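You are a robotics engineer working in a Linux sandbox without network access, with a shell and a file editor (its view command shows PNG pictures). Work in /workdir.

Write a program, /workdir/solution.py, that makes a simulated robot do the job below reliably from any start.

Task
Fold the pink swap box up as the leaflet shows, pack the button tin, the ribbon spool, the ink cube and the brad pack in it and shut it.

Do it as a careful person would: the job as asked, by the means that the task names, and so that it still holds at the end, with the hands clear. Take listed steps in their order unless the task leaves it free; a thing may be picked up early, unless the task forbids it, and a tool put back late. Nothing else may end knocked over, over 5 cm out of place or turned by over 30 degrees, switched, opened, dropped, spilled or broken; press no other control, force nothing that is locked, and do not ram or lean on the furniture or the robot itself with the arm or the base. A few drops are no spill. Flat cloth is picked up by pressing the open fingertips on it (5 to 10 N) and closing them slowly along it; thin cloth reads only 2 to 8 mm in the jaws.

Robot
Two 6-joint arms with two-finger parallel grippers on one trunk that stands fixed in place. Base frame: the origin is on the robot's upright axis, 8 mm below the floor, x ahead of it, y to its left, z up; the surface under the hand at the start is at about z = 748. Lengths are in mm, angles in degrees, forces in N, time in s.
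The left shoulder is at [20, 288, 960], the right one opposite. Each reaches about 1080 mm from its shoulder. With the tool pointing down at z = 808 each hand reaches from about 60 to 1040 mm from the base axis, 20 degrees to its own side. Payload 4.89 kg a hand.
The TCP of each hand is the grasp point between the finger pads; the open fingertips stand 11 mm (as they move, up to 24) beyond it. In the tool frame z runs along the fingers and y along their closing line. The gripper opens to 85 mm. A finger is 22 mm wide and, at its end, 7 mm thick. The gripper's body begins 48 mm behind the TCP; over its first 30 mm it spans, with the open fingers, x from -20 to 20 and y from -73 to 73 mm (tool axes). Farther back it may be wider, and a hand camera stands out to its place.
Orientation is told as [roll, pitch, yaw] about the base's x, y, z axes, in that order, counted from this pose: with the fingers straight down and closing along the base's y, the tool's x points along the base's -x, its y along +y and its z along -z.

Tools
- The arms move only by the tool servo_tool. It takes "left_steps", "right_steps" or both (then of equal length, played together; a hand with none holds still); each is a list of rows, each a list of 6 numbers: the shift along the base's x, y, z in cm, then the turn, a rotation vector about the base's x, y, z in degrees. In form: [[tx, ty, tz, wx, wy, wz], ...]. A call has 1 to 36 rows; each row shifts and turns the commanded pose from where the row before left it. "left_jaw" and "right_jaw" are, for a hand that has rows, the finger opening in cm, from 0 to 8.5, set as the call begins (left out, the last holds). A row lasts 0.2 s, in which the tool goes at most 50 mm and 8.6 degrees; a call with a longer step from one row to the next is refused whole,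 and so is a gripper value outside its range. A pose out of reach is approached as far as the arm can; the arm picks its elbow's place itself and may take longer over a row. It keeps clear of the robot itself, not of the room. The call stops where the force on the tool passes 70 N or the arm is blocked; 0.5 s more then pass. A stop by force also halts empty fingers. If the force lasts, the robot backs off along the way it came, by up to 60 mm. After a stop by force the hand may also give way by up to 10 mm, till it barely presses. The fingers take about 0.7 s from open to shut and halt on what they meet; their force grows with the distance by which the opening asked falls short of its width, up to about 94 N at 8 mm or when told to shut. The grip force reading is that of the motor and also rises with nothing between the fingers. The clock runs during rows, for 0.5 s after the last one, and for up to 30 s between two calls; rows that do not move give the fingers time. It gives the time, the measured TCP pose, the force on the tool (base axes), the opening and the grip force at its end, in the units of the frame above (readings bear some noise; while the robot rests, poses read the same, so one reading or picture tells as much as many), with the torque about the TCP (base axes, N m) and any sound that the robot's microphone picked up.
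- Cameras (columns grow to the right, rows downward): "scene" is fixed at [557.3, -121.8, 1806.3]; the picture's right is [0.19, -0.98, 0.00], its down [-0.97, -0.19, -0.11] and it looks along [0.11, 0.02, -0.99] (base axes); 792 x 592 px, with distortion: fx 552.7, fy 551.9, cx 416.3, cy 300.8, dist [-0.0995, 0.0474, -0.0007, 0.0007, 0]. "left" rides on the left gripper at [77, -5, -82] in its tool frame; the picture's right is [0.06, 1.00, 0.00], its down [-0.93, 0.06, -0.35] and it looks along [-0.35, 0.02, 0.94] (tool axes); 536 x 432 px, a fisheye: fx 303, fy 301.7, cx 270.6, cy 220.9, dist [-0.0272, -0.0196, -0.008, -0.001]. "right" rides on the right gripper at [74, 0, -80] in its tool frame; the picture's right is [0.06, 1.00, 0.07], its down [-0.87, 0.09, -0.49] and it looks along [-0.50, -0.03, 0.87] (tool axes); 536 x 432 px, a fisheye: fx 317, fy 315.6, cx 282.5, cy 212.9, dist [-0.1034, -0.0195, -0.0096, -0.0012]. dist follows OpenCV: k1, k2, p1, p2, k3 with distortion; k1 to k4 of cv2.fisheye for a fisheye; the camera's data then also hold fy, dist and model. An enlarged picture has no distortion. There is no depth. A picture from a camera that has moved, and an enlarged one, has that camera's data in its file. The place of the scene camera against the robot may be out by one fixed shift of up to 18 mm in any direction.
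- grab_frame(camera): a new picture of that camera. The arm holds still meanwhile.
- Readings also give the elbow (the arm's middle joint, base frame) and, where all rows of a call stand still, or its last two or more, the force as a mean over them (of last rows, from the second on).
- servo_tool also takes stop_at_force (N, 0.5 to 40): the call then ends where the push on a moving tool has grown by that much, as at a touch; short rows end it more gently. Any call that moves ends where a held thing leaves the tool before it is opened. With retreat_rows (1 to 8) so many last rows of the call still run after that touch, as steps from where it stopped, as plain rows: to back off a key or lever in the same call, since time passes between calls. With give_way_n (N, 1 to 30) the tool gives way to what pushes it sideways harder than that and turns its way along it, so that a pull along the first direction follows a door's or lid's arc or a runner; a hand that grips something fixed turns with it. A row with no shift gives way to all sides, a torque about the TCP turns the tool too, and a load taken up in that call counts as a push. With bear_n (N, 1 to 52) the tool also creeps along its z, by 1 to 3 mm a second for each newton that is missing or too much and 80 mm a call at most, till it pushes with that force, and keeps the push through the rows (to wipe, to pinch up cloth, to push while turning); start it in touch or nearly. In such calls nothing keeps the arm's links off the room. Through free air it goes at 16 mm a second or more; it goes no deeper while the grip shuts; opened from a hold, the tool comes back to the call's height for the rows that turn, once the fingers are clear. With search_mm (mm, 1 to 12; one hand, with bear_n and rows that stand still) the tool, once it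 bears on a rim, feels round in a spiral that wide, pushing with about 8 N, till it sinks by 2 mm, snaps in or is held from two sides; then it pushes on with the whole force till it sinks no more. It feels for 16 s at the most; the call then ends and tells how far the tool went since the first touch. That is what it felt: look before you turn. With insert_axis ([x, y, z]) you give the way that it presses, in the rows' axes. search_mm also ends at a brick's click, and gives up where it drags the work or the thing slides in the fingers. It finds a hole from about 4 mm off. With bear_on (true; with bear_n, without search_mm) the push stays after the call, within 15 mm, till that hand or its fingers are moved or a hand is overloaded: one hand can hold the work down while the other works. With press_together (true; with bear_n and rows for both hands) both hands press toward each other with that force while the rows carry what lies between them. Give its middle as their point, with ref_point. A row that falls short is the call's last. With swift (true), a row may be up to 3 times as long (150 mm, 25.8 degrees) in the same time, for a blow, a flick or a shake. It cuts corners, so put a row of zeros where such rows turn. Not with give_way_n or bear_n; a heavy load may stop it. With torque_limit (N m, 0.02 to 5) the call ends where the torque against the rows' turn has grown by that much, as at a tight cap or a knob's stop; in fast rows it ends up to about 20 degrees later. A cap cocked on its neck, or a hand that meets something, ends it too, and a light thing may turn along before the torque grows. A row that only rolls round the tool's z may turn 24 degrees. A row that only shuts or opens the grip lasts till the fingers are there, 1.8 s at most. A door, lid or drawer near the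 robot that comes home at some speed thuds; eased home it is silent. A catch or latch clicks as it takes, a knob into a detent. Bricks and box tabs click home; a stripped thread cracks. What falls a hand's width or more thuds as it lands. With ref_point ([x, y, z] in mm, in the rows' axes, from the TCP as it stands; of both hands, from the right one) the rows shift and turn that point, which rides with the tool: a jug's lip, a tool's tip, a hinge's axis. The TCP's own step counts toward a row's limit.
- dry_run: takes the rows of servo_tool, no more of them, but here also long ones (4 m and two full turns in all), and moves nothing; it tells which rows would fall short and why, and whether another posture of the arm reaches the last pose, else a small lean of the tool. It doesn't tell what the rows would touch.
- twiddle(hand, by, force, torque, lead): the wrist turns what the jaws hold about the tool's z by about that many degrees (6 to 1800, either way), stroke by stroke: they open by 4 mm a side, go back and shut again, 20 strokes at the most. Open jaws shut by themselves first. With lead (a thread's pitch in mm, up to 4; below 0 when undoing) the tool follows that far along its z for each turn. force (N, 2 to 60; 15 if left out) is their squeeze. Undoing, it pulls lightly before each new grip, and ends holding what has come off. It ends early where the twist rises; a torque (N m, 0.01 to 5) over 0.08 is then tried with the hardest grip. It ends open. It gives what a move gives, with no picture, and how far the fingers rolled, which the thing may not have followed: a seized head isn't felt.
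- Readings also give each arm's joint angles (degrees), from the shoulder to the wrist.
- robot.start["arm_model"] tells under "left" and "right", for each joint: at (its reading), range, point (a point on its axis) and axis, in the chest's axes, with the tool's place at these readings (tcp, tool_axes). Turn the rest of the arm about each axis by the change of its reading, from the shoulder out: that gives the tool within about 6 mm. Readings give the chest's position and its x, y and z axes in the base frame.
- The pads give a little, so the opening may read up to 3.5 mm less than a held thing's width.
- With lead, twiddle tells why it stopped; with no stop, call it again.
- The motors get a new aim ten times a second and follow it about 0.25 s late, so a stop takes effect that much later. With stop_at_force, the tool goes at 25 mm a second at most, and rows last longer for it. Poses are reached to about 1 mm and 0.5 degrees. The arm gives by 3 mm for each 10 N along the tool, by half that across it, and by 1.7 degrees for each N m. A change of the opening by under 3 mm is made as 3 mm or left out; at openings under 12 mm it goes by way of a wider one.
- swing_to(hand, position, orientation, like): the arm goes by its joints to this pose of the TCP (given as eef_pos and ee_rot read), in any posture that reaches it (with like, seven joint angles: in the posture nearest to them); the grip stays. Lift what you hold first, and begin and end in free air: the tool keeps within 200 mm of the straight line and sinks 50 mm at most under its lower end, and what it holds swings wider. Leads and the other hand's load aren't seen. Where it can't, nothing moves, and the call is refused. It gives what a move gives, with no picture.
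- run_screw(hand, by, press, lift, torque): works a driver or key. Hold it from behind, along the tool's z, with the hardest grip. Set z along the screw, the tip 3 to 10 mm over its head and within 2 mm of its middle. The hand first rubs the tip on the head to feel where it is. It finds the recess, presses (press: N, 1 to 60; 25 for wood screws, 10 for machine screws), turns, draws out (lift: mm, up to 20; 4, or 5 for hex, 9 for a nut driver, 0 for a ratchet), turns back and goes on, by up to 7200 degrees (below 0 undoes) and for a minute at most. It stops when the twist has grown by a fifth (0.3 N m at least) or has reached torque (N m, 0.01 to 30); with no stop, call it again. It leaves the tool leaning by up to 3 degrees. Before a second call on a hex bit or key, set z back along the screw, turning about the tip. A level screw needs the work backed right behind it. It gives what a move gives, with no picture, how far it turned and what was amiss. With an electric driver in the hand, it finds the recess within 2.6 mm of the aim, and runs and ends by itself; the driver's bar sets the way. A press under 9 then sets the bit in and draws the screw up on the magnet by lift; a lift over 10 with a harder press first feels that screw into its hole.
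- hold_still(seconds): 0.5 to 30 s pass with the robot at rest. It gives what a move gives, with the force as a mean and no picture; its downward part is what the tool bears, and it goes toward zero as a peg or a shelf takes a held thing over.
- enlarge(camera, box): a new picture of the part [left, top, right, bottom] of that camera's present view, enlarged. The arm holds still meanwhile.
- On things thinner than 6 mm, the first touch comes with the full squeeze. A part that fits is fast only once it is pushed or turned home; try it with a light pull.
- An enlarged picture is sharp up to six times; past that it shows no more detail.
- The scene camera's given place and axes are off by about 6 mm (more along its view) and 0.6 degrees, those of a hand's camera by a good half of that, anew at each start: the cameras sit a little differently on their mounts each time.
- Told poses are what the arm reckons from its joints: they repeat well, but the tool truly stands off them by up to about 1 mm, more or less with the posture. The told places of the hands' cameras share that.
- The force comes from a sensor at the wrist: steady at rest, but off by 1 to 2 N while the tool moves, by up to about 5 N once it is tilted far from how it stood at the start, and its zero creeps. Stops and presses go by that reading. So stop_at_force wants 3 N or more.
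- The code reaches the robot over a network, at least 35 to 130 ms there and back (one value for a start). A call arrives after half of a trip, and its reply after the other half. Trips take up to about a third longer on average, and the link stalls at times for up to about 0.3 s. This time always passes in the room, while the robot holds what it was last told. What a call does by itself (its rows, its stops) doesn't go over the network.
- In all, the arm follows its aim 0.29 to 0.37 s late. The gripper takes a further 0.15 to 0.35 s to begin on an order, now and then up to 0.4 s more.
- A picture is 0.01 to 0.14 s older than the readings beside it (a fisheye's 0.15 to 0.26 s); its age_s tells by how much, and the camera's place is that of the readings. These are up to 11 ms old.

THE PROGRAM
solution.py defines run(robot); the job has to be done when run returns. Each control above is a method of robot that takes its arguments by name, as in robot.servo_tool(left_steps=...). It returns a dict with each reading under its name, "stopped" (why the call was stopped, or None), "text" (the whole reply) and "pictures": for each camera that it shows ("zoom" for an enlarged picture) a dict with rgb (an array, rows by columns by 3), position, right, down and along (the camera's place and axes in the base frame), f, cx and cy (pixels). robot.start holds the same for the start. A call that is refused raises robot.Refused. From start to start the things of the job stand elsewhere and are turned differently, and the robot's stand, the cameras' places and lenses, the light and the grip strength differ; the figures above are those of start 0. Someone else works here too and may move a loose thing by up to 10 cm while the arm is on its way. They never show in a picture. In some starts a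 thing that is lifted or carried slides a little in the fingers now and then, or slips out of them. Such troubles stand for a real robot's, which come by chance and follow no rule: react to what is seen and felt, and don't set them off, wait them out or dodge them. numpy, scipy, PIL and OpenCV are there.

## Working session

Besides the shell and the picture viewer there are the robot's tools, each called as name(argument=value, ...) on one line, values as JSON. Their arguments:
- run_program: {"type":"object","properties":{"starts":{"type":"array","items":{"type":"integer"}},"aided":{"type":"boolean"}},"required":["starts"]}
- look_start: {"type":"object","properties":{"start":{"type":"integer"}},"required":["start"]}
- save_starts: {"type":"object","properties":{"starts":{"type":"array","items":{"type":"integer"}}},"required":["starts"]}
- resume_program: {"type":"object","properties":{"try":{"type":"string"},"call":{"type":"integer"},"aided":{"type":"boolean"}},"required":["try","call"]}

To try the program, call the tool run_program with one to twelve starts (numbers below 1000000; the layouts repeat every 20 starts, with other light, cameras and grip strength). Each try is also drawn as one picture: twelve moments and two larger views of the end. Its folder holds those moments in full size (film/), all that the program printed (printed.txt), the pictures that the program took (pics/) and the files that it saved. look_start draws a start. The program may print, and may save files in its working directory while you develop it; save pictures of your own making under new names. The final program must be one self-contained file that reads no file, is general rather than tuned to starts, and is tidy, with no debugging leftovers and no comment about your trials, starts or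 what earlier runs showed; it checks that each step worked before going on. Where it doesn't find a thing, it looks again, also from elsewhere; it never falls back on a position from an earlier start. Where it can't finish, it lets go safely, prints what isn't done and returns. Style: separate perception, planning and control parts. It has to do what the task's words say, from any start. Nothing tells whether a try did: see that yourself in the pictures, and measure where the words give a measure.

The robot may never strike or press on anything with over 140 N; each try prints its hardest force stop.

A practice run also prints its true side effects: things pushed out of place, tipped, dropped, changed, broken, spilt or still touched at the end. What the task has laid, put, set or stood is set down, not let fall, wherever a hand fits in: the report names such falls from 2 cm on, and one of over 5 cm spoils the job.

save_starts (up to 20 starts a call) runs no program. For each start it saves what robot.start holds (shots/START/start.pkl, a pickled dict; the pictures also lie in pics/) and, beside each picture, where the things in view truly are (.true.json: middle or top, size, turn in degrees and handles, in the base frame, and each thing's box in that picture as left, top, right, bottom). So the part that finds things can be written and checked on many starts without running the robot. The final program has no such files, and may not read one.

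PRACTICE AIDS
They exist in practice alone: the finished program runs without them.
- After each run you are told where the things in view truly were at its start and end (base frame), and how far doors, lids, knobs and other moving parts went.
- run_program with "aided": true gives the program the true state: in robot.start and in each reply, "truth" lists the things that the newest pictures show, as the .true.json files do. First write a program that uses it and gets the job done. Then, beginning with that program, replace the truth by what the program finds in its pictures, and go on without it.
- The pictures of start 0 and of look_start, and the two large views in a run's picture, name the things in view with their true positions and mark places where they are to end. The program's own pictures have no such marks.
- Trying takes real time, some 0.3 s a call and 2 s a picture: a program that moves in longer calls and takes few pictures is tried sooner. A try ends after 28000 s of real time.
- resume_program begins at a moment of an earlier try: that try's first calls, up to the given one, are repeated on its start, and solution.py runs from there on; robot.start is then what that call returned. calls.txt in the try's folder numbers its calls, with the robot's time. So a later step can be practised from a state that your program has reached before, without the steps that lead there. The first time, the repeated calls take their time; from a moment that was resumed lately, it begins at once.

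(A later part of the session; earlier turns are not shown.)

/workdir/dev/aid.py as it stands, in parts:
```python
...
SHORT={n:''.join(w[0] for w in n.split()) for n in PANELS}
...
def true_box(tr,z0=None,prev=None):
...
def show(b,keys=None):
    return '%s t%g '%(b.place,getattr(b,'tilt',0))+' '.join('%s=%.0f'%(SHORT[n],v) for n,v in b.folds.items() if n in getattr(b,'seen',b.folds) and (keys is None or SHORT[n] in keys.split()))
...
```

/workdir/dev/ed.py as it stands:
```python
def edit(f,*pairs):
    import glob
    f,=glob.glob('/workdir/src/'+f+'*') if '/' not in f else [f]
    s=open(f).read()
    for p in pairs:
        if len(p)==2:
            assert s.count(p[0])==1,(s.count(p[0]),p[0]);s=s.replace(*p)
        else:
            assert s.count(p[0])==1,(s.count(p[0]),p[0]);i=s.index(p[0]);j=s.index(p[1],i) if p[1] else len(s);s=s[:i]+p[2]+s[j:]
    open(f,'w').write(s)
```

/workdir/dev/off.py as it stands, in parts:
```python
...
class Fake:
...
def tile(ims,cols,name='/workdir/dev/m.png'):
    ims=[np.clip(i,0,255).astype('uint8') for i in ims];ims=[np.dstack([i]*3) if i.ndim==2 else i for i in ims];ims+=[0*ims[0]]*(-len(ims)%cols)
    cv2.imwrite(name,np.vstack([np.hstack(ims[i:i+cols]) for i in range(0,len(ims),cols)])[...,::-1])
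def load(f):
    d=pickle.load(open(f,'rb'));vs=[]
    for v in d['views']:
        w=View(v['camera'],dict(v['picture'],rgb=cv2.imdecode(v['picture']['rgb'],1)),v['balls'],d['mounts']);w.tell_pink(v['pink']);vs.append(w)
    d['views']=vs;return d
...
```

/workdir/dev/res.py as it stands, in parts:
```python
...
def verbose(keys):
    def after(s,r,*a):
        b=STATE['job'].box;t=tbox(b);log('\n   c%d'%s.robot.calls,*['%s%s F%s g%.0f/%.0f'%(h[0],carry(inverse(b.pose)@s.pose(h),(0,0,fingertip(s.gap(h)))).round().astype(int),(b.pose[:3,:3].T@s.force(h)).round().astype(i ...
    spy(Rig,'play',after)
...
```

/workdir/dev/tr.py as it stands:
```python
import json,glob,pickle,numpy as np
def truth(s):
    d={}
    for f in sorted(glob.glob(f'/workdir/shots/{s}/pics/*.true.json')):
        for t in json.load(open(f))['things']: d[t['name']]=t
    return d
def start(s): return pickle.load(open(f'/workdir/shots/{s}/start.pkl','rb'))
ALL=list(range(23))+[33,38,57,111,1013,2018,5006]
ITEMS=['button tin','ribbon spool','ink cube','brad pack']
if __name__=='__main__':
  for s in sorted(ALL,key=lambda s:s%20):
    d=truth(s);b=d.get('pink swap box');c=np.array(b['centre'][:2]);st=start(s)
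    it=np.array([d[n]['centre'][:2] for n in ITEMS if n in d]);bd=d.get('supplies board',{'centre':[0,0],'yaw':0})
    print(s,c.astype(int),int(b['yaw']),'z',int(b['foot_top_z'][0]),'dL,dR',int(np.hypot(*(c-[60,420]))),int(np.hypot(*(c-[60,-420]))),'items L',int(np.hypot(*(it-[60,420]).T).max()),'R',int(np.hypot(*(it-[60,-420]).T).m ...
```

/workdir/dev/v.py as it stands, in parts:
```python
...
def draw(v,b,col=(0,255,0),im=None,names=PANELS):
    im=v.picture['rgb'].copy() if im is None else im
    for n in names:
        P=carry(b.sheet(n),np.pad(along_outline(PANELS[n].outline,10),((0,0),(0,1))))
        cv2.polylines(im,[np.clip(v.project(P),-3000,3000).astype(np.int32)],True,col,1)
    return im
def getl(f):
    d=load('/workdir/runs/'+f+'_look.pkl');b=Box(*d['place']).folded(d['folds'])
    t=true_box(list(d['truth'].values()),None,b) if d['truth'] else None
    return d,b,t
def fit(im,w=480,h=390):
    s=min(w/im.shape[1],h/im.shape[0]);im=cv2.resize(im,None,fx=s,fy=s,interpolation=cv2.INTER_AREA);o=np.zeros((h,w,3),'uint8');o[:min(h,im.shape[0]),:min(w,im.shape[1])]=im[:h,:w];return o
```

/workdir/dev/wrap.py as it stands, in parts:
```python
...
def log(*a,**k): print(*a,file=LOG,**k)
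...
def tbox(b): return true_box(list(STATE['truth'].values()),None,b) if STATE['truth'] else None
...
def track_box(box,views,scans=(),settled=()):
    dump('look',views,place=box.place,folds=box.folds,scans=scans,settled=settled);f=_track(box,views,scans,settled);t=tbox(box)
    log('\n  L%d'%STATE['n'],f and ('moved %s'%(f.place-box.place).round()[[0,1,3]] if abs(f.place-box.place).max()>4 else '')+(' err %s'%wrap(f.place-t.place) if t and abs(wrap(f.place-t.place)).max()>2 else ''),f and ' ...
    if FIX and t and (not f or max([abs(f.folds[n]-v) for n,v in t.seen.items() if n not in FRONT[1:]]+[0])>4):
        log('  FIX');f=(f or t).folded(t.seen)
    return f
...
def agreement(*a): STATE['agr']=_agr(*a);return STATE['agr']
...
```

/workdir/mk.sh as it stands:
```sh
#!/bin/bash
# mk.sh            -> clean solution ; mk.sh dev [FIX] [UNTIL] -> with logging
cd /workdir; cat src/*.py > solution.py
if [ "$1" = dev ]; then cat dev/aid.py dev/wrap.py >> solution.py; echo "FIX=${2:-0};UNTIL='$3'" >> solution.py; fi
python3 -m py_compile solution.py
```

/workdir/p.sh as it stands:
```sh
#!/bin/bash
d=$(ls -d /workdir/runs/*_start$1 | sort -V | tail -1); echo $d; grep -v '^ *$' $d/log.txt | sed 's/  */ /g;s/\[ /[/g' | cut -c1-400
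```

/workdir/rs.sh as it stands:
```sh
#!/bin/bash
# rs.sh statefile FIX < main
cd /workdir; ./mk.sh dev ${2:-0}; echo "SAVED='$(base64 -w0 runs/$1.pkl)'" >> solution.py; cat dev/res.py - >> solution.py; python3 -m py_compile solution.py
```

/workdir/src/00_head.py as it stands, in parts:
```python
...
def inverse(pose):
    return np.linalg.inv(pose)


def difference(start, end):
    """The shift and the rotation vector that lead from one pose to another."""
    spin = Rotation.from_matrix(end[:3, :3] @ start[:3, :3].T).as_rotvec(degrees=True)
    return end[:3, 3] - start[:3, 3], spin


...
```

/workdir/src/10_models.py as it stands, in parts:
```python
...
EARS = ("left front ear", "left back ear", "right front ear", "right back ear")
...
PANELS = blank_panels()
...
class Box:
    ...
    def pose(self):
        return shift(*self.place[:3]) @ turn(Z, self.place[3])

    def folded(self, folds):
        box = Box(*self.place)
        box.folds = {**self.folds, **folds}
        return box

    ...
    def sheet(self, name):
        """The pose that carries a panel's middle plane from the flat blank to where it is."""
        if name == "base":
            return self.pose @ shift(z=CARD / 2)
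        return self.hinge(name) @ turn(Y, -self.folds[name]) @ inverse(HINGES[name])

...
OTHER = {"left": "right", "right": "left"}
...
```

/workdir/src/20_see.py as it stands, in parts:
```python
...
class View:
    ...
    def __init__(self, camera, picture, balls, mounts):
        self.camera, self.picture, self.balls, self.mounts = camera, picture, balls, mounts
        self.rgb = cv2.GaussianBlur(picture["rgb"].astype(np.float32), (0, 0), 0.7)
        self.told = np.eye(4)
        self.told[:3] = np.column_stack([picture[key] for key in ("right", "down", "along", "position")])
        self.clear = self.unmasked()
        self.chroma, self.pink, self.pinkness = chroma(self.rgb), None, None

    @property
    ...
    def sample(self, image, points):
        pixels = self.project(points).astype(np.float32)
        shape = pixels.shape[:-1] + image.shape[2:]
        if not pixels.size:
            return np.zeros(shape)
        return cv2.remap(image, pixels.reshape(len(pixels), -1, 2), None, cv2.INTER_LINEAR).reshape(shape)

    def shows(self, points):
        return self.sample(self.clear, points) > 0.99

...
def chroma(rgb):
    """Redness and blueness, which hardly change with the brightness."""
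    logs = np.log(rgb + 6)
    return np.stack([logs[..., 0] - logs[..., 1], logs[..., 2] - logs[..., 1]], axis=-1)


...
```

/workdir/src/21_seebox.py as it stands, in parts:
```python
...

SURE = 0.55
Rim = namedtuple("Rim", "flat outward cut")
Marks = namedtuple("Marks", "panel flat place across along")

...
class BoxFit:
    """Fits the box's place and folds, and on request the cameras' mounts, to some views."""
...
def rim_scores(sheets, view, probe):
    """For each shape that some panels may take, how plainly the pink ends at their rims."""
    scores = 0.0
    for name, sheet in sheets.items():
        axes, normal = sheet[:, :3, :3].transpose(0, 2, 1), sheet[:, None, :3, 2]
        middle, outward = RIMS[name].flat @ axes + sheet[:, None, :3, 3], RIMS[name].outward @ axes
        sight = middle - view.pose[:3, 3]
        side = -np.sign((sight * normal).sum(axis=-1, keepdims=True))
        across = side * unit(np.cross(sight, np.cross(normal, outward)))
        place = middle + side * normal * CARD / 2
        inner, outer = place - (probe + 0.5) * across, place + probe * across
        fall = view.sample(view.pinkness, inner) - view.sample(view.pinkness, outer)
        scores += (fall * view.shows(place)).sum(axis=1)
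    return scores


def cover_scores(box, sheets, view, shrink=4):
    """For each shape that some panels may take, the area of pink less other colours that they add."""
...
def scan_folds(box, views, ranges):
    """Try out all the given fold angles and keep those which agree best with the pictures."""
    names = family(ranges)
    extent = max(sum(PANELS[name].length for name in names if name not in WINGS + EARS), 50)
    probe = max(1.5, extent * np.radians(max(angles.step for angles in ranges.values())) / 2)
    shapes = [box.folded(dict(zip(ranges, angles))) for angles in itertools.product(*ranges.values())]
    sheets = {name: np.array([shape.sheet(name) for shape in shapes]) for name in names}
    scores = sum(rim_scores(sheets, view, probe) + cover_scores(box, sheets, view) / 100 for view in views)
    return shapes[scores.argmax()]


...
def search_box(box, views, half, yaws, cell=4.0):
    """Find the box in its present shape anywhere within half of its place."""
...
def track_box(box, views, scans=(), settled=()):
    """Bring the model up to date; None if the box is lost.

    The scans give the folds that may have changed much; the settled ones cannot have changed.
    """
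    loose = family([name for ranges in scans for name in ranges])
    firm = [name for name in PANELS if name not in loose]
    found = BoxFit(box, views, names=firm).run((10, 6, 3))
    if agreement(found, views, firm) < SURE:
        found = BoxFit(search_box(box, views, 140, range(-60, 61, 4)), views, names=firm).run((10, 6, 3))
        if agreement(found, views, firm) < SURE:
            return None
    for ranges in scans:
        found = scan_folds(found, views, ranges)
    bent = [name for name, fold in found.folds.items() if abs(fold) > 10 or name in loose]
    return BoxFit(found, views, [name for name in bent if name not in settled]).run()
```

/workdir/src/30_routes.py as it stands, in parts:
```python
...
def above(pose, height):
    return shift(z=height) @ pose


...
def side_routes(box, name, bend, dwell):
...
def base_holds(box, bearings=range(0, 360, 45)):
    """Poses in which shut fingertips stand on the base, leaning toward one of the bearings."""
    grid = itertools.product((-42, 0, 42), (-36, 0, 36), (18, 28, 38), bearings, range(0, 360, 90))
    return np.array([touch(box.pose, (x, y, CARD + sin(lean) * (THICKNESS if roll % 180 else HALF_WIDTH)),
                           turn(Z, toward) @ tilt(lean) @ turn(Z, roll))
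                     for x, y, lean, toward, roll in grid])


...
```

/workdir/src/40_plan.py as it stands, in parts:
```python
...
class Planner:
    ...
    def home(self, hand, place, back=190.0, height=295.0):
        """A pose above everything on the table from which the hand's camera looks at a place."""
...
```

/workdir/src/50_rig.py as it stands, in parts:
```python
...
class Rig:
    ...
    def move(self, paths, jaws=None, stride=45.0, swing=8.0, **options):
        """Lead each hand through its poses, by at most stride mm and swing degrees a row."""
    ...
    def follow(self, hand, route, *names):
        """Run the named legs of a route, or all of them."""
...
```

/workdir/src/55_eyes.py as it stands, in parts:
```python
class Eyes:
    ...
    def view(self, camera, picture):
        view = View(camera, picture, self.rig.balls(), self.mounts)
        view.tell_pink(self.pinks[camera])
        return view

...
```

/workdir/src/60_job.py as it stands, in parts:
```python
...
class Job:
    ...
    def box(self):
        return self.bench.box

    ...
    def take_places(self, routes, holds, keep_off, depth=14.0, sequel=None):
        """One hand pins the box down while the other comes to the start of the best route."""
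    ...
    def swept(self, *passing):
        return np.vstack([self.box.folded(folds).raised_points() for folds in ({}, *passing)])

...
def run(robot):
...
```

```bash
cd /workdir && sed -n '18,32p' runs/052_start38/calls.txt | cut -c1-220; sed -n '232,239p' runs/052_start25/calls.txt | cut -c1-220; ls runs/052_start25/pics | grep -E '^23[0-9].*png'; cat dev/res.py dev/v.py; python3 - <<'E'
exec(open('/workdir/dev/off.py').read())
for n in range(20):
    s=tr.start(n);print(n,np.round(s['left_eef_pos']),np.round(s['right_eef_pos']),np.round(s['left_elbow']),np.round(s['right_elbow']),true_box(list(tr.truth(n).values())).place.round())
E
```

```text
18 28.1 s servo_tool
19 28.2 s grab_frame
20 28.3 s grab_frame
21 30.7 s servo_tool
22 32.0 s servo_tool
23 33.6 s servo_tool
24 35.3 s servo_tool
25 36.4 s servo_tool
26 37.6 s servo_tool
27 39.9 s servo_tool
28 42.2 s servo_tool
29 44.0 s servo_tool
30 46.7 s servo_tool
31 53.3 s hold_still
32 55.6 s servo_tool
232 475.0 s servo_tool
233 475.1 s enlarge
234 475.3 s enlarge
235 477.2 s servo_tool
236 477.3 s enlarge
237 477.5 s enlarge
238 480.0 s servo_tool
239 482.9 s servo_tool
238_zoom.png
239_zoom.png
import base64
def resume(robot):
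    S=pickle.loads(base64.b64decode(SAVED));patch_start(robot)
    robot.start['pictures']={c:dict(p,rgb=np.zeros(p['rgb'],'uint8')) for c,p in S['first'].items()}
    job=STATE['job']=Job(Spy(robot));b=job.bench;e=b.eyes;STATE['step']=S['step']
    e.mounts.update(S['mounts']);e.pinks=S['pinks'];e.first_poses=S['poses'];b.box=Box(*S['place']).folded(S['folds']);b.leaflet=S['leaflet'];b.items={i[0]:Item(*i) for i in S['items']}
    b.board=S['outlines'][-1][0];job.planner.furnish(b.box,b.leaflet,b.board);job.planner.ground=S['ground'];job.unsure=[];b.settled=S.get('settled',set(TRAY) if S['step']>10 else set());job.sides=S.get('sides',SIDES)
    job.todo=list(job.steps())[S['step']:];return job
def verbose(keys):
    def after(s,r,*a):
        b=STATE['job'].box;t=tbox(b);log('\n   c%d'%s.robot.calls,*['%s%s F%s g%.0f/%.0f'%(h[0],carry(inverse(b.pose)@s.pose(h),(0,0,fingertip(s.gap(h)))).round().astype(int),(b.pose[:3,:3].T@s.force(h)).round().astype(int),s.gap(h),s.now[h+'_grasp_force']) for h in a[0]],t and show(t,keys).split(']')[1],s.heard,end='')
    spy(Rig,'play',after)
def run(robot):
    try: main(resume(robot))
    except Exception:
        import traceback;log(traceback.format_exc()[-700:])
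exec(open('/workdir/dev/off.py').read())
def draw(v,b,col=(0,255,0),im=None,names=PANELS):
    im=v.picture['rgb'].copy() if im is None else im
    for n in names:
        P=carry(b.sheet(n),np.pad(along_outline(PANELS[n].outline,10),((0,0),(0,1))))
        cv2.polylines(im,[np.clip(v.project(P),-3000,3000).astype(np.int32)],True,col,1)
    return im
def getl(f):
    d=load('/workdir/runs/'+f+'_look.pkl');b=Box(*d['place']).folded(d['folds'])
    t=true_box(list(d['truth'].values()),None,b) if d['truth'] else None
    return d,b,t
def fit(im,w=480,h=390):
    s=min(w/im.shape[1],h/im.shape[0]);im=cv2.resize(im,None,fx=s,fy=s,interpolation=cv2.INTER_AREA);o=np.zeros((h,w,3),'uint8');o[:min(h,im.shape[0]),:min(w,im.shape[1])]=im[:h,:w];return o
0 [ 544.  134. 1049.] [ 526. -496. 1026.] [ 120.  395. 1380.] [  44. -404. 1384.] [647.  40. 748. -36.]
1 [645.  73. 995.] [ 512. -351. 1054.] [ 236.  351. 1341.] [  16. -406. 1383.] [570.  82. 735.   7.]
2 [661.  57. 984.] [ 644. -450. 1039.] [ 256.  341. 1329.] [ 148. -438. 1376.] [619.  73. 749. -22.]
3 [555.  80. 987.] [ 433. -357. 1014.] [ 168.  370. 1368.] [ -59. -390. 1367.] [583.  54. 749. -56.]
4 [ 543.  138. 1032.] [ 566. -347. 1076.] [ 121.  395. 1380.] [  68. -414. 1385.] [565. 141. 733. -13.]
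5 [ 560.  -12. 1078.] [ 456. -491.  993.] [ 194.  337. 1355.] [ -12. -371. 1376.] [506. -50. 749. -35.]
6 [ 561.   12. 1058.] [ 555. -420. 1006.] [ 185.  348. 1360.] [  71. -416. 1385.] [ 611.  -58.  738. -109.]
7 [646.  -2. 970.] [ 550. -553. 1027.] [ 267.  316. 1316.] [  77. -422. 1385.] [679. -21. 730. -33.]
8 [ 557.  -66. 1044.] [ 431. -468. 1016.] [ 218.  308. 1338.] [ -50. -353. 1365.] [ 593. -113.  749. -109.]
9 [ 550.  107. 1063.] [ 540. -382. 1044.] [ 134.  387. 1377.] [  45. -410. 1385.] [544.  93. 745. -70.]
10 [639. 105. 982.] [ 461. -441. 1034.] [ 224.  363. 1348.] [ -31. -375. 1373.] [596. -17. 730. -74.]
11 [ 560.   21. 1046.] [ 538. -483.  992.] [ 182.  351. 1361.] [  64. -414. 1385.] [ 519.   -1.  740. -144.]
12 [ 641.    8. 1014.] [ 567. -456.  995.] [ 252.  325. 1327.] [  88. -422. 1384.] [610. -37. 741. -87.]
13 [ 642.  207. 1092.] [ 706. -340. 1016.] [ 172.  398. 1369.] [ 217. -426. 1355.] [486. 154. 750. -81.]
14 [ 560.  -29. 1065.] [ 272. -662. 1040.] [ 202.  329. 1350.] [  11. -231. 1338.] [ 504. -179.  749.  -55.]
15 [641.  87. 988.] [ 619. -442. 1046.] [ 230.  356. 1344.] [ 122. -431. 1380.] [671.  24. 737.  20.]
16 [616.  37. 984.] [ 457. -422. 1087.] [ 229.  340. 1342.] [ -47. -374. 1369.] [544. -21. 744.  28.]
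17 [ 583.  533. 1072.] [ 559.  -47. 1028.] [  91.  428. 1384.] [ 174. -361. 1365.] [692. 353. 730. -30.]
18 [ 496.  260. 1048.] [ 700. -330.  984.] [  23.  415. 1383.] [ 221. -424. 1353.] [779. 248. 732. 151.]
19 [ 557.  -68. 1058.] [ 567. -532. 1048.] [ 217.  308. 1339.] [  82. -424. 1384.] [ 649. -106.  737. -126.]
```

```bash
cd /workdir && cat > dev/t2.py <<'E'
exec(open('/workdir/dev/v.py').read())
ims=[]
job=Job(Fake(tr.start(25)));d,b,t=getl('052_start25/023')
for k,back in enumerate((330,420,530)): print(job.planner.home('right',b.place,back)[:3,3].round())
for f in ('023','024'):
    d,b,t=getl('052_start25/'+f);print(show(t,'bw l f lw'),b.place)
    ims+=[fit(draw(v,b)) for v in d['views']]
d=load('runs/052_start25/001_item.pkl');ims.append(fit(d['views'][0].picture['rgb']))
ims.append(fit(tr.start(25)['pictures']['right']['rgb']))
tile(ims,3)
E
python3 dev/t2.py
```

```text
[ 385. -351. 1044.]
[ 412. -451. 1044.]
[ 375. -555. 1044.]
[551.  -66.7 749.   12. ] t13 bw=33 l=43 f=13 lw=65 [502.6 -38.2 748.8 369.7]
[550.  -65.7 749.   12. ] t13 bw=32 l=44 f=12 lw=65 [502.6 -38.2 748.8 369.7]
```

View /workdir/dev/m.png

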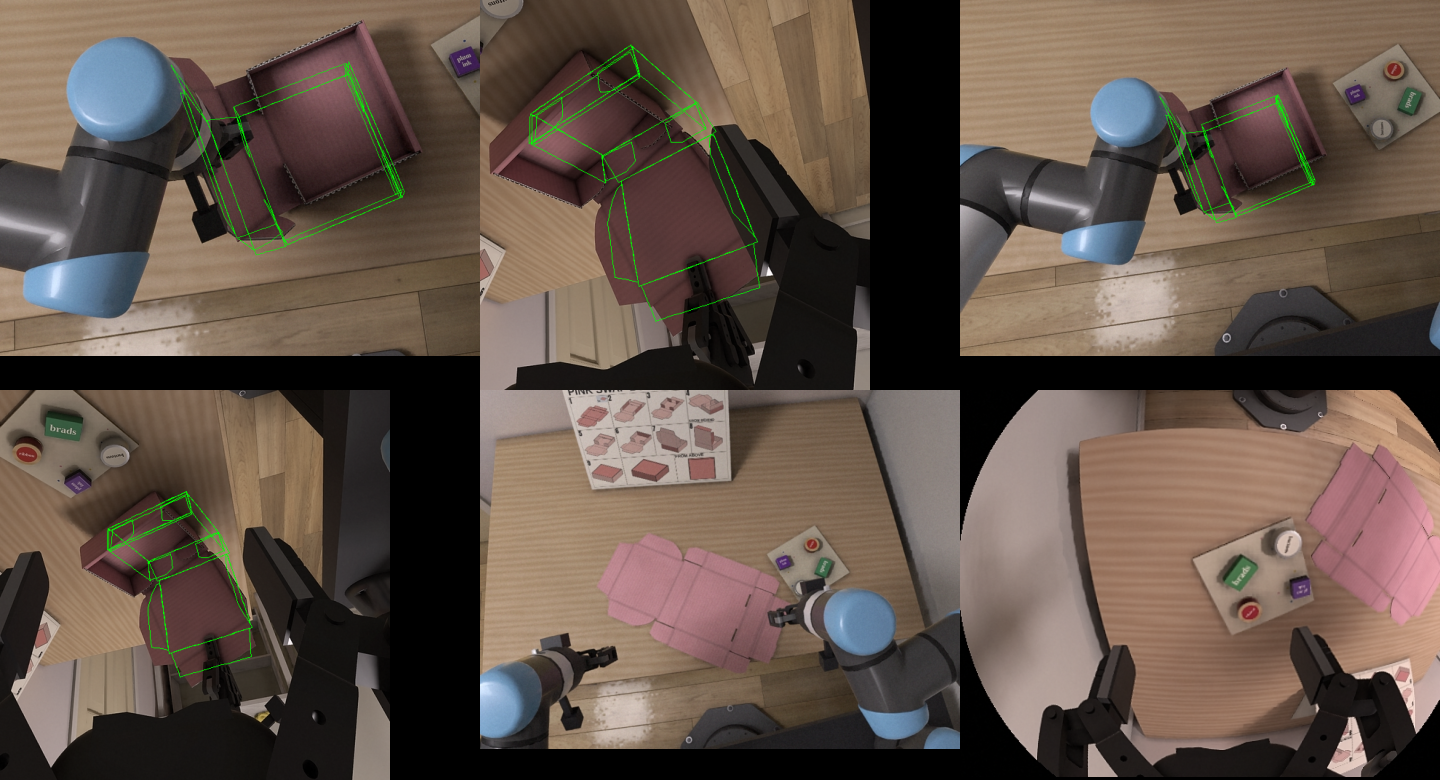

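```bash
cd /workdir && ./rs.sh 052_start38/state_17 <<'E'
def main(job):
    verbose('rs ls');side=job.sides[0];R=job.rig
    stage=job.take_places(side_routes(job.box,side,167,6.0),base_holds(job.box),job.swept({side:90},{side:160}))
    w,h=stage.worker,OTHER[stage.worker];log('\n',side,w,(inverse(job.box.pose)@stage.hold).round(2).tolist(),R.now[h+'_joint angles'],R.now[w+'_joint angles'])
    for d in (18,22,26):
        R.move({h:[above(stage.hold,-d)]*3});log(' off',*difference(R.aims[h],R.pose(h)),R.now[h+'_ft_torque'],end='')
    R.follow(w,stage.route,'near','land','slide','rub','raise')
    log(tbox(job.box).place,job.box.place)
E
```

```text
(no output)
```

resume_program(try="052_start38", call=17, aided=true)

```text
start 38: the program ran to its end; ended at 44 s after 15 calls; force stops 0; side effects: swap is still touched; swap right side is still touched; picture: runs/053_start38/film.png
truly, at the start (base frame, mm): pink swap box middle [780.0, 248.0, 733.0], turned 151.0 degrees; button tin middle [872.0, -94.0, 748.0], turned -65.0 degrees; pink swap box inside top [779.0, 246.0, 735.0], turned 151.0 degrees; ribbon spool middle [911.0, -198.0, 748.0], turned 164.0 degrees; ink cube middle [844.0, -146.0, 748.0], turned -33.0 degrees; brad pack middle [969.0, -108.0, 747.0], turned -52.0 degrees; pink swap box right side middle [677.0, 304.0, 733.0], turned to 0.0 degrees (shut 90.0, open 0.0); pink swap box right back ear middle [626.0, 210.0, 733.0], turned to 0.0 degrees (shut 90.0, open 0.0); pink swap box back wall middle [728.0, 154.0, 733.0], turned to -0.0 degrees (shut 90.0, open 0.0); pink swap box right front ear middle [729.0, 398.0, 733.0], turned to -0.0 degrees (shut 90.0, open 0.0); pink swap box right lid wing middle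 [585.0, 113.0, 733.0], turned to 0.0 degrees (shut 90.0, open 0.0); pink swap box front wall middle [831.0, 341.0, 733.0], turned to -0.0 degrees (shut 90.0, open 0.0); pink swap box lid middle [679.0, 65.0, 733.0], turned to 0.0 degrees (shut 90.0, open 0.0); pink swap box wall top middle [845.0, 366.0, 733.0], turned to -0.0 degrees (shut 90.0, open 0.0); pink swap box lid flap middle [633.0, -20.0, 733.0], turned to 0.0 degrees (shut 90.0, open 0.0); pink swap box inner wall middle [858.0, 391.0, 733.0], turned to -0.0 degrees (shut 90.0, open 0.0)
truly, at the end (base frame, mm): pink swap box middle [781.0, 248.0, 733.0], turned 151.0 degrees; button tin middle [872.0, -94.0, 748.0], turned -65.0 degrees; pink swap box inside top [780.0, 246.0, 735.0], turned 151.0 degrees; ribbon spool middle [911.0, -198.0, 748.0], turned 164.0 degrees; ink cube middle [844.0, -146.0, 748.0], turned -33.0 degrees; brad pack middle [969.0, -108.0, 747.0], turned -52.0 degrees; pink swap box right side middle [689.0, 298.0, 755.0], turned to 59.6 degrees (shut 90.0, open 0.0); pink swap box back wall middle [729.0, 154.0, 733.0], turned to 0.0 degrees (shut 90.0, open 0.0); pink swap box left side middle [883.0, 192.0, 734.0], turned to 0.0 degrees (shut 90.0, open 0.0); pink swap box left back ear middle [832.0, 98.0, 734.0], turned to 0.0 degrees (shut 90.0, open 0.0); pink swap box right front ear middle [741.0, 392.0, 755.0], turned to -0.0 degrees (shut 90.0, open 0.0); pink swap box right back ear middle [638.0, 204.0, 755.0], turned to 0.0 degrees (shut 90.0, open 0.0); pink swap box front wall middle [832.0, 341.0, 734.0], turned to -0.0 degrees (shut 90.0, open 0.0); pink swap box lid middle [681.0, 65.0, 734.0], turned to -0.0 degrees (shut 90.0, open 0.0); pink swap box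 left front ear middle [935.0, 286.0, 734.0], turned to -0.0 degrees (shut 90.0, open 0.0); pink swap box left lid wing middle [772.0, 11.0, 734.0], turned to 0.0 degrees (shut 90.0, open 0.0)
truly, parts that move: pink swap box right side turns from 90 (shut) to 0 (open) degrees: 0 at the start, 0 to 59.6 on the way, 59.6 at the end; pink swap box right back ear turns from 90 (shut) to 0 (open) degrees: 0 at the start, 0 to 0 on the way, 0 at the end; pink swap box back wall turns from 90 (shut) to 0 (open) degrees: -0 at the start, -0 to -0 on the way, 0 at the end; pink swap box right front ear turns from 90 (shut) to 0 (open) degrees: -0 at the start, -0 to -0 on the way, -0 at the end; pink swap box right lid wing turns from 90 (shut) to 0 (open) degrees: 0 at the start, 0 to 0 on the way, 0 at the end; pink swap box front wall turns from 90 (shut) to 0 (open) degrees: -0 at the start, -0 to -0 on the way, -0 at the end; pink swap box lid turns from 90 (shut) to 0 (open) degrees: 0 at the start, 0 to 0 on the way, -0 at the end; pink swap box wall top turns from 90 (shut) to 0 (open) degrees: -0 at the start, -0 to -0 on the way, -0 at the end
```

```bash
cd /workdir && ./p.sh 38
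```

```text
/workdir/runs/053_start38
 c1 l[161 2 95] F[0 0 0] g60/0 r[-41 98 101] F[-1 1 -4] g0/47 t0 ls=0 rs=0 gl 0.8 0.93
 c4 r[-43 35 4] F[1 1 13] g0/47 t0 ls=0 rs=0 press r 13N
 right side left [[-1.0, 0.0, 0.0, -42.0], [0.0, 0.79, -0.62, 50.59], [-0.0, -0.62, -0.79, 25.99], [0.0, 0.0, 0.0, 1.0]] [25.9, 68.7, 0.0, 56.4, 158.4, 68.6, -119.0] [-3.6, 24.5, 0.0, 106.6, 131.1, 90.4, -27.4]
 c5 r[-43 35 5] F[1 5 21] g0/48 t0 ls=0 rs=0 off [0.7 0.1 14.9] [0.9 -0.5 0. ] [0.54, 0.1, 0.18]
 c6 r[-43 35 5] F[2 7 27] g0/47 t0 ls=0 rs=0 off [0.7 0.1 18.9] [1.1 -0.6 0. ] [0.56, 0.16, 0.19]
 c7 r[-43 35 5] F[3 8 33] g0/47 t0 ls=0 rs=0 off [0.7 -0. 22.9] [1.2 -0.7 0.1] [0.55, 0.2, 0.17]
 c8 l[162 1 6] F[-1 0 1] g60/0 t0 ls=0 rs=0 
 c9 l[161 0 0] F[2 0 6] g60/0 t0 ls=0 rs=0 
 c10 l[161 0 0] F[1 0 4] g60/0 t0 ls=0 rs=0 feel -1.1mm 3.1N
 c11 l[155 0 0] F[11 0 5] g60/1 t0 ls=0 rs=-0 
 c12 l[155 0 0] F[6 1 4] g60/1 t0 ls=0 rs=-0 
 c13 l[155 0 0] F[9 0 5] g60/1 t0 ls=0 rs=-0 feel -0.4mm 8.2N
 c14 l[154 -1 3] F[8 0 -2] g60/0 t0 ls=0 rs=6 
 c15 l[131 -2 40] F[6 1 2] g60/0 t0 ls=0 rs=60 l:near+land+slide+rub+raise [6 1 2] t0 bw=0 l=-0 [780.6 247.8 732. 151.2] [780.1 248. 732.9 151.4]
```

```bash
cd /workdir && ./p.sh 25 | sed -n '/raise_back/,+2p;/# shut/,$p'; cat > dev/t2.py <<'E'
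exec(open('/workdir/dev/v.py').read())
ims=[]
for f,n in (('052_start25/011','left front ear'),('052_start37/022','right wing')):
    d,b,t=getl(f);vs=d['views'];found=track_box(b,vs,d['scans'],d['settled']);print(show(t,'ls lfe bw l rw'),show(found,'ls lfe bw l rw'),d['scans'])
    ims+=[fit(draw(v,found,(255,255,0),draw(v,t,names=[n]),names=[n])) for v in vs]
    for base in (b,t):
      A=range(0,126,6);shapes=[base.folded({n:a}) for a in A];sh={n:np.array([s.sheet(n) for s in shapes])}
      for v in vs: print(v.camera,'rim',rim_scores(sh,v,1.5).round().astype(int),'cov',(cover_scores(base,sh,v)/100).round().astype(int))
tile(ims,3)
E
python3 dev/t2.py | sed 's/  */ /g'
```

```text
# raise_back t=373 c186 gl 0.9 0.96 press r 30N feel 0.0mm 3.1N feel -1.0mm 7.0N dwell 0N 31N bw=61 lbe=88 l: [0 0 0] 
 L20 0.88 wt=90 bw=26 l=16 f=4 lfe=90 rfe=90 lw=2 rw=-2
# shape_lid t=406 c203 gl 0.9 0.87 press r 27N l: [2 2 4] 
# shut t=741 c372 
 L40 0.93 l=23
 gl 1.3 0.77 press r 10N l:near+swing [-3 4 6] t0 bw=90 l=57 f=77 r:near+bend [-1 -6 6] t0 bw=84 l=70 f=106 r:away [0 2 1] t0 bw=86 l=80 f=92 l:down [-1 1 2] t0 bw=88 l=92 f=87 r:press [0 2 3] t0 bw=88 l=94 f=85 l:leave [-1 1 0] t0 l=95 f=85 r:leave [1 2 1] t0 bw=88 l=95 f=85 dwell 1N 2N f=85 bw=88 lbe=89 rbe=90 l=95
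 L41 0.79 bw=98(+11) l=81(-14) lbe=85(-5) rbe=85(-4) lw=94(+4)
real 1431.2246758937836
[508.6 -50.2 749. -35.4] t0 bw=-0 ls=83 lfe=83 [508.4 -50.9 748.7 324.6] t0 bw=0 l=0 ls=84 lfe=3 rw=0 ({'left front ear': range(0, 126, 2)},)
scene rim [ 6 3 2 2 2 1 1 1 1 1 0 0 0 0 1 0 1 0 -2 -2 -1] cov [0 0 0 0 0 0 0 0 0 0 0 0 0 0 0 0 0 0 0 0 0]
left rim [ 3 1 0 0 0 0 0 0 0 0 -1 -1 -1 1 2 2 1 0 0 0 1] cov [0 0 0 0 0 0 0 0 0 0 0 0 0 0 0 0 0 0 0 0 0]
right rim [3 2 0 2 2 2 2 2 2 2 2 2 2 2 1 4 3 2 1 1 0] cov [-2 0 0 0 0 0 0 0 0 0 0 0 0 0 0 0 0 0 0 0 0]
scene rim [1 1 1 1 0 1 1 1 2 2 2 2 2 3 4 5 1 4 3 3 3] cov [0 0 0 0 0 0 0 0 0 0 0 0 0 0 0 0 0 0 0 0 0]
left rim [ 4 1 0 0 0 0 0 0 -1 0 -1 -1 0 -1 2 1 1 0 -1 0 0] cov [0 0 0 0 0 0 0 0 0 0 0 0 0 0 0 0 0 0 0 0 0]
right rim [-4 0 0 2 -1 2 3 4 3 3 4 4 5 5 11 4 3 4 4 4 3] cov [-9 -6 -3 -1 0 0 0 0 0 0 0 0 0 0 0 0 0 0 0 0 0]
[ 636.1 292.9 730. -164.7] t0 bw=64 l=26 ls=90 rw=98 [635.8 294.6 730.6 195.5] t0 bw=61 l=31 ls=90 lfe=90 rw=79 ({'back wall': range(48, 94, 3), 'lid': range(0, 44, 3)}, {'right wing': range(0, 126, 2)})
scene rim [1 2 1 1 1 2 2 1 3 2 2 2 1 6 1 1 1 0 0 0 0] cov [0 0 0 0 0 0 0 0 0 0 0 0 0 0 0 0 0 0 0 0 0]
right rim [1 1 0 0 0 0 0 0 0 0 0 0 1 1 1 1 1 1 3 4 4] cov [1 1 1 1 1 1 1 1 2 2 2 2 2 2 2 2 3 3 2 2 2]
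scene rim [ 1 1 1 1 1 1 2 0 2 2 1 3 1 4 2 0 -1 0 0 0 0] cov [ 0 0 0 0 0 0 0 0 0 -1 -1 0 0 0 0 0 0 0 0 0 0]
right rim [1 0 0 0 0 0 0 0 0 0 0 1 1 1 1 1 1 3 4 4 4] cov [0 0 0 0 0 1 1 1 1 1 1 1 1 1 1 2 2 2 1 1 1]
```

View /workdir/dev/m.png

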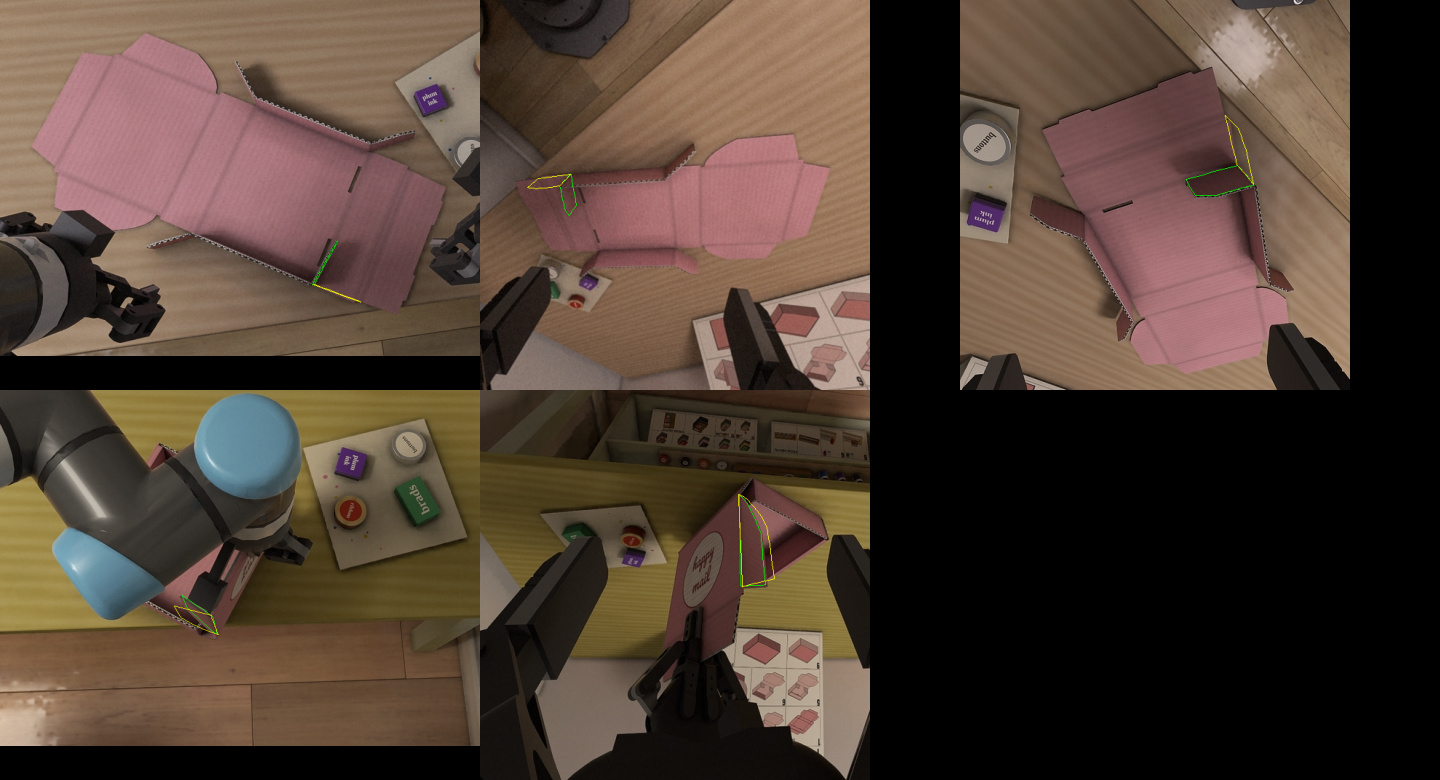

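```bash
cd /workdir && python3 - <<'E'
exec(open('dev/ed.py').read())
edit('21',('''        scores += (fall * view.shows(place)).sum(axis=1)''','''        shade = np.abs(view.sample(view.light, inner) - view.sample(view.light, outer))
        scores += ((fall + SHADE * np.minimum(shade, SHADEMAX)) * view.shows(place)).sum(axis=1)'''),
('''    return shapes[scores.argmax()]''','''    surprise = np.array([max(abs(shape.folds[name] - box.folds[name]) for name in ranges) for shape in shapes])
    return shapes[(scores + PRIOR * np.exp(-(surprise / 12) ** 2)).argmax()]'''),
('''    found = BoxFit(box, views, names=firm).run((10, 6, 3))
''','''    return BoxFit(found, views, [name for name in bent''','''    bent = [name for name in firm if abs(box.folds.get(name, 0)) > 10 and name not in settled]
    found = BoxFit(box, views, bent, firm).run((10, 6, 3))
    if agreement(found, views, firm) < SURE:
        found = BoxFit(search_box(box, views, 140, range(-60, 61, 4)), views, bent, firm).run((10, 6, 3))
        if agreement(found, views, firm) < SURE:
            return None
    for ranges in scans:
        found = scan_folds(found, views, ranges)
'''),
('''[name for name in bent if name not in settled]).run()''','''bent + [name for name in loose if name not in settled]).run()'''),
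('SURE = 0.55\n','SURE = 0.55\nSHADE, SHADEMAX, PRIOR = 1.0, 0.4, 3.0\n'))
edit('20',('''        self.chroma, self.pink, self.pinkness = chroma(self.rgb), None, None
''','''        self.chroma, self.light = chroma(self.rgb), np.log(self.rgb[..., 0] + 6)
        self.pink = self.pinkness = None
'''))
E
cat > dev/ev.py <<'E'
exec(open('/workdir/dev/v.py').read())
from multiprocessing import Pool
SETS=eval(sys.argv[1])
def one(f):
    global SHADE,SHADEMAX,PRIOR
    d,b,t=getl(f[5:-9]);out=[]
    if not t or not d['scans'] or t.tilt>2: return None
    if any(e in d['scans'][0] for e in EARS): e,=d['scans'][0];b.folds[PANELS[e].parent]=84
    for SHADE,SHADEMAX,PRIOR in SETS:
        g=track_box(b,d['views'],d['scans'],d.get('settled',()))
        out.append(g and {SHORT[n]:(round(g.folds[n]-t.seen[n]),round(t.seen[n])) for r in d['scans'] for n in r if n in t.seen})
    return f[5:-9].replace('start',''),out
R=[r for r in Pool(2).map(one,sorted(sum([glob.glob('runs/%s/*_look.pkl'%p) for p in sys.argv[2:]],[]))) if r]
for i,s in enumerate(SETS):
    E=[abs(e[0]) for f,o in R if o[i] for e in o[i].values()]
    print(s,len(E),'mean %.2f'%np.mean(E),' '.join('%s:%s'%(f,o[i] and ','.join('%s%d%+d'%(k,v[1],v[0]) for k,v in o[i].items() if abs(v[0])>7)) for f,o in R if o[i] is None or max([abs(v[0]) for v in o[i].values()]+[0])>7))
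E
export OMP_NUM_THREADS=1 OPENBLAS_NUM_THREADS=1; time python3 dev/ev.py "[(0,0,0),(0,0,3),(1,.4,0),(1,.4,3),(2,.25,3)]" '045*' '05[12]*'
```

```text
(0, 0, 0) 234 mean 2.73 045_37/016:wt42-11 045_37/017:wt53+12,iw66-17 045_37/019:wt20+14,iw76-12 045_37/021:wt20+13,iw76-11 045_9/020:wt28+23,iw72-24 045_9/021:wt26+15,iw72-15 045_9/022:wt25+25,iw72-25 051_34/017:wt90+12 052_25/018:wt46-14 052_25/041:bw88+11,l95-14 052_37/016:wt39-9 052_37/017:wt87+14 052_37/022:rw98-19 052_37/023:rw101-21 052_37/024:None 052_9/027:None
(0, 0, 3) 234 mean 2.74 045_37/016:wt42-11 045_37/017:wt53+12,iw66-17 045_37/019:wt20+14,iw76-12 045_37/021:wt20+13,iw76-11 045_9/020:wt28+23,iw72-24 045_9/021:wt26+15,iw72-15 045_9/022:wt25+25,iw72-25 051_34/017:wt90+12 052_25/018:wt46-14 052_25/041:bw88+11,l95-14 052_37/016:wt39-9 052_37/017:wt87+14 052_37/022:rw98-19 052_37/023:rw101-21 052_37/024:None 052_9/027:None
(1, 0.4, 0) 234 mean 3.02 045_37/016:wt42-11 045_37/017:wt53+12,iw66-17 045_37/018:wt24+9,iw76-8 045_37/019:wt20+11,iw76-9 045_37/021:wt20+13,iw76-11 045_9/018:wt52+8,iw59-9 045_9/019:wt52+11,iw64-16 045_9/020:wt28+27,iw72-28 045_9/021:wt26+27,iw72-27 045_9/022:wt25+29,iw72-28 051_34/017:wt90+12 052_25/018:wt46-14 052_25/041:bw88+11,l95-14 052_37/017:wt87+14 052_37/022:rw98-19 052_37/023:rw101-21 052_37/024:None 052_9/027:None
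(1, 0.4, 3) 234 mean 3.00 045_37/016:wt42-11 045_37/017:wt53+12,iw66-17 045_37/018:wt24+9,iw76-8 045_37/019:wt20+11,iw76-9 045_37/021:wt20+13,iw76-11 045_9/018:wt52+8,iw59-9 045_9/019:wt52+11,iw64-16 045_9/020:wt28+27,iw72-28 045_9/021:wt26+27,iw72-27 045_9/022:wt25+29,iw72-28 051_34/017:wt90+12 052_25/018:wt46-14 052_25/041:bw88+11,l95-14 052_37/017:wt87+14 052_37/022:rw98-19 052_37/023:rw101-21 052_37/024:None 052_9/027:None
(2, 0.25, 3) 234 mean 2.73 045_37/016:wt42-11 045_37/017:wt53+16,iw66-18 045_37/018:wt24+9,iw76-8 045_37/019:wt20+11,iw76-9 045_37/021:wt20+13,iw76-11 045_9/018:wt52+8,iw59-9 045_9/020:wt28+23,iw72-24 045_9/021:wt26+20,iw72-21 045_9/022:wt25+25,iw72-25 051_34/017:wt90+12 052_25/018:wt46-14 052_25/041:bw88+11,l95-14 052_37/017:wt87+14 052_37/022:rw98-19 052_37/024:None 052_9/027:None
real	2m5.079s
user	3m45.523s
sys	0m1.929s
```

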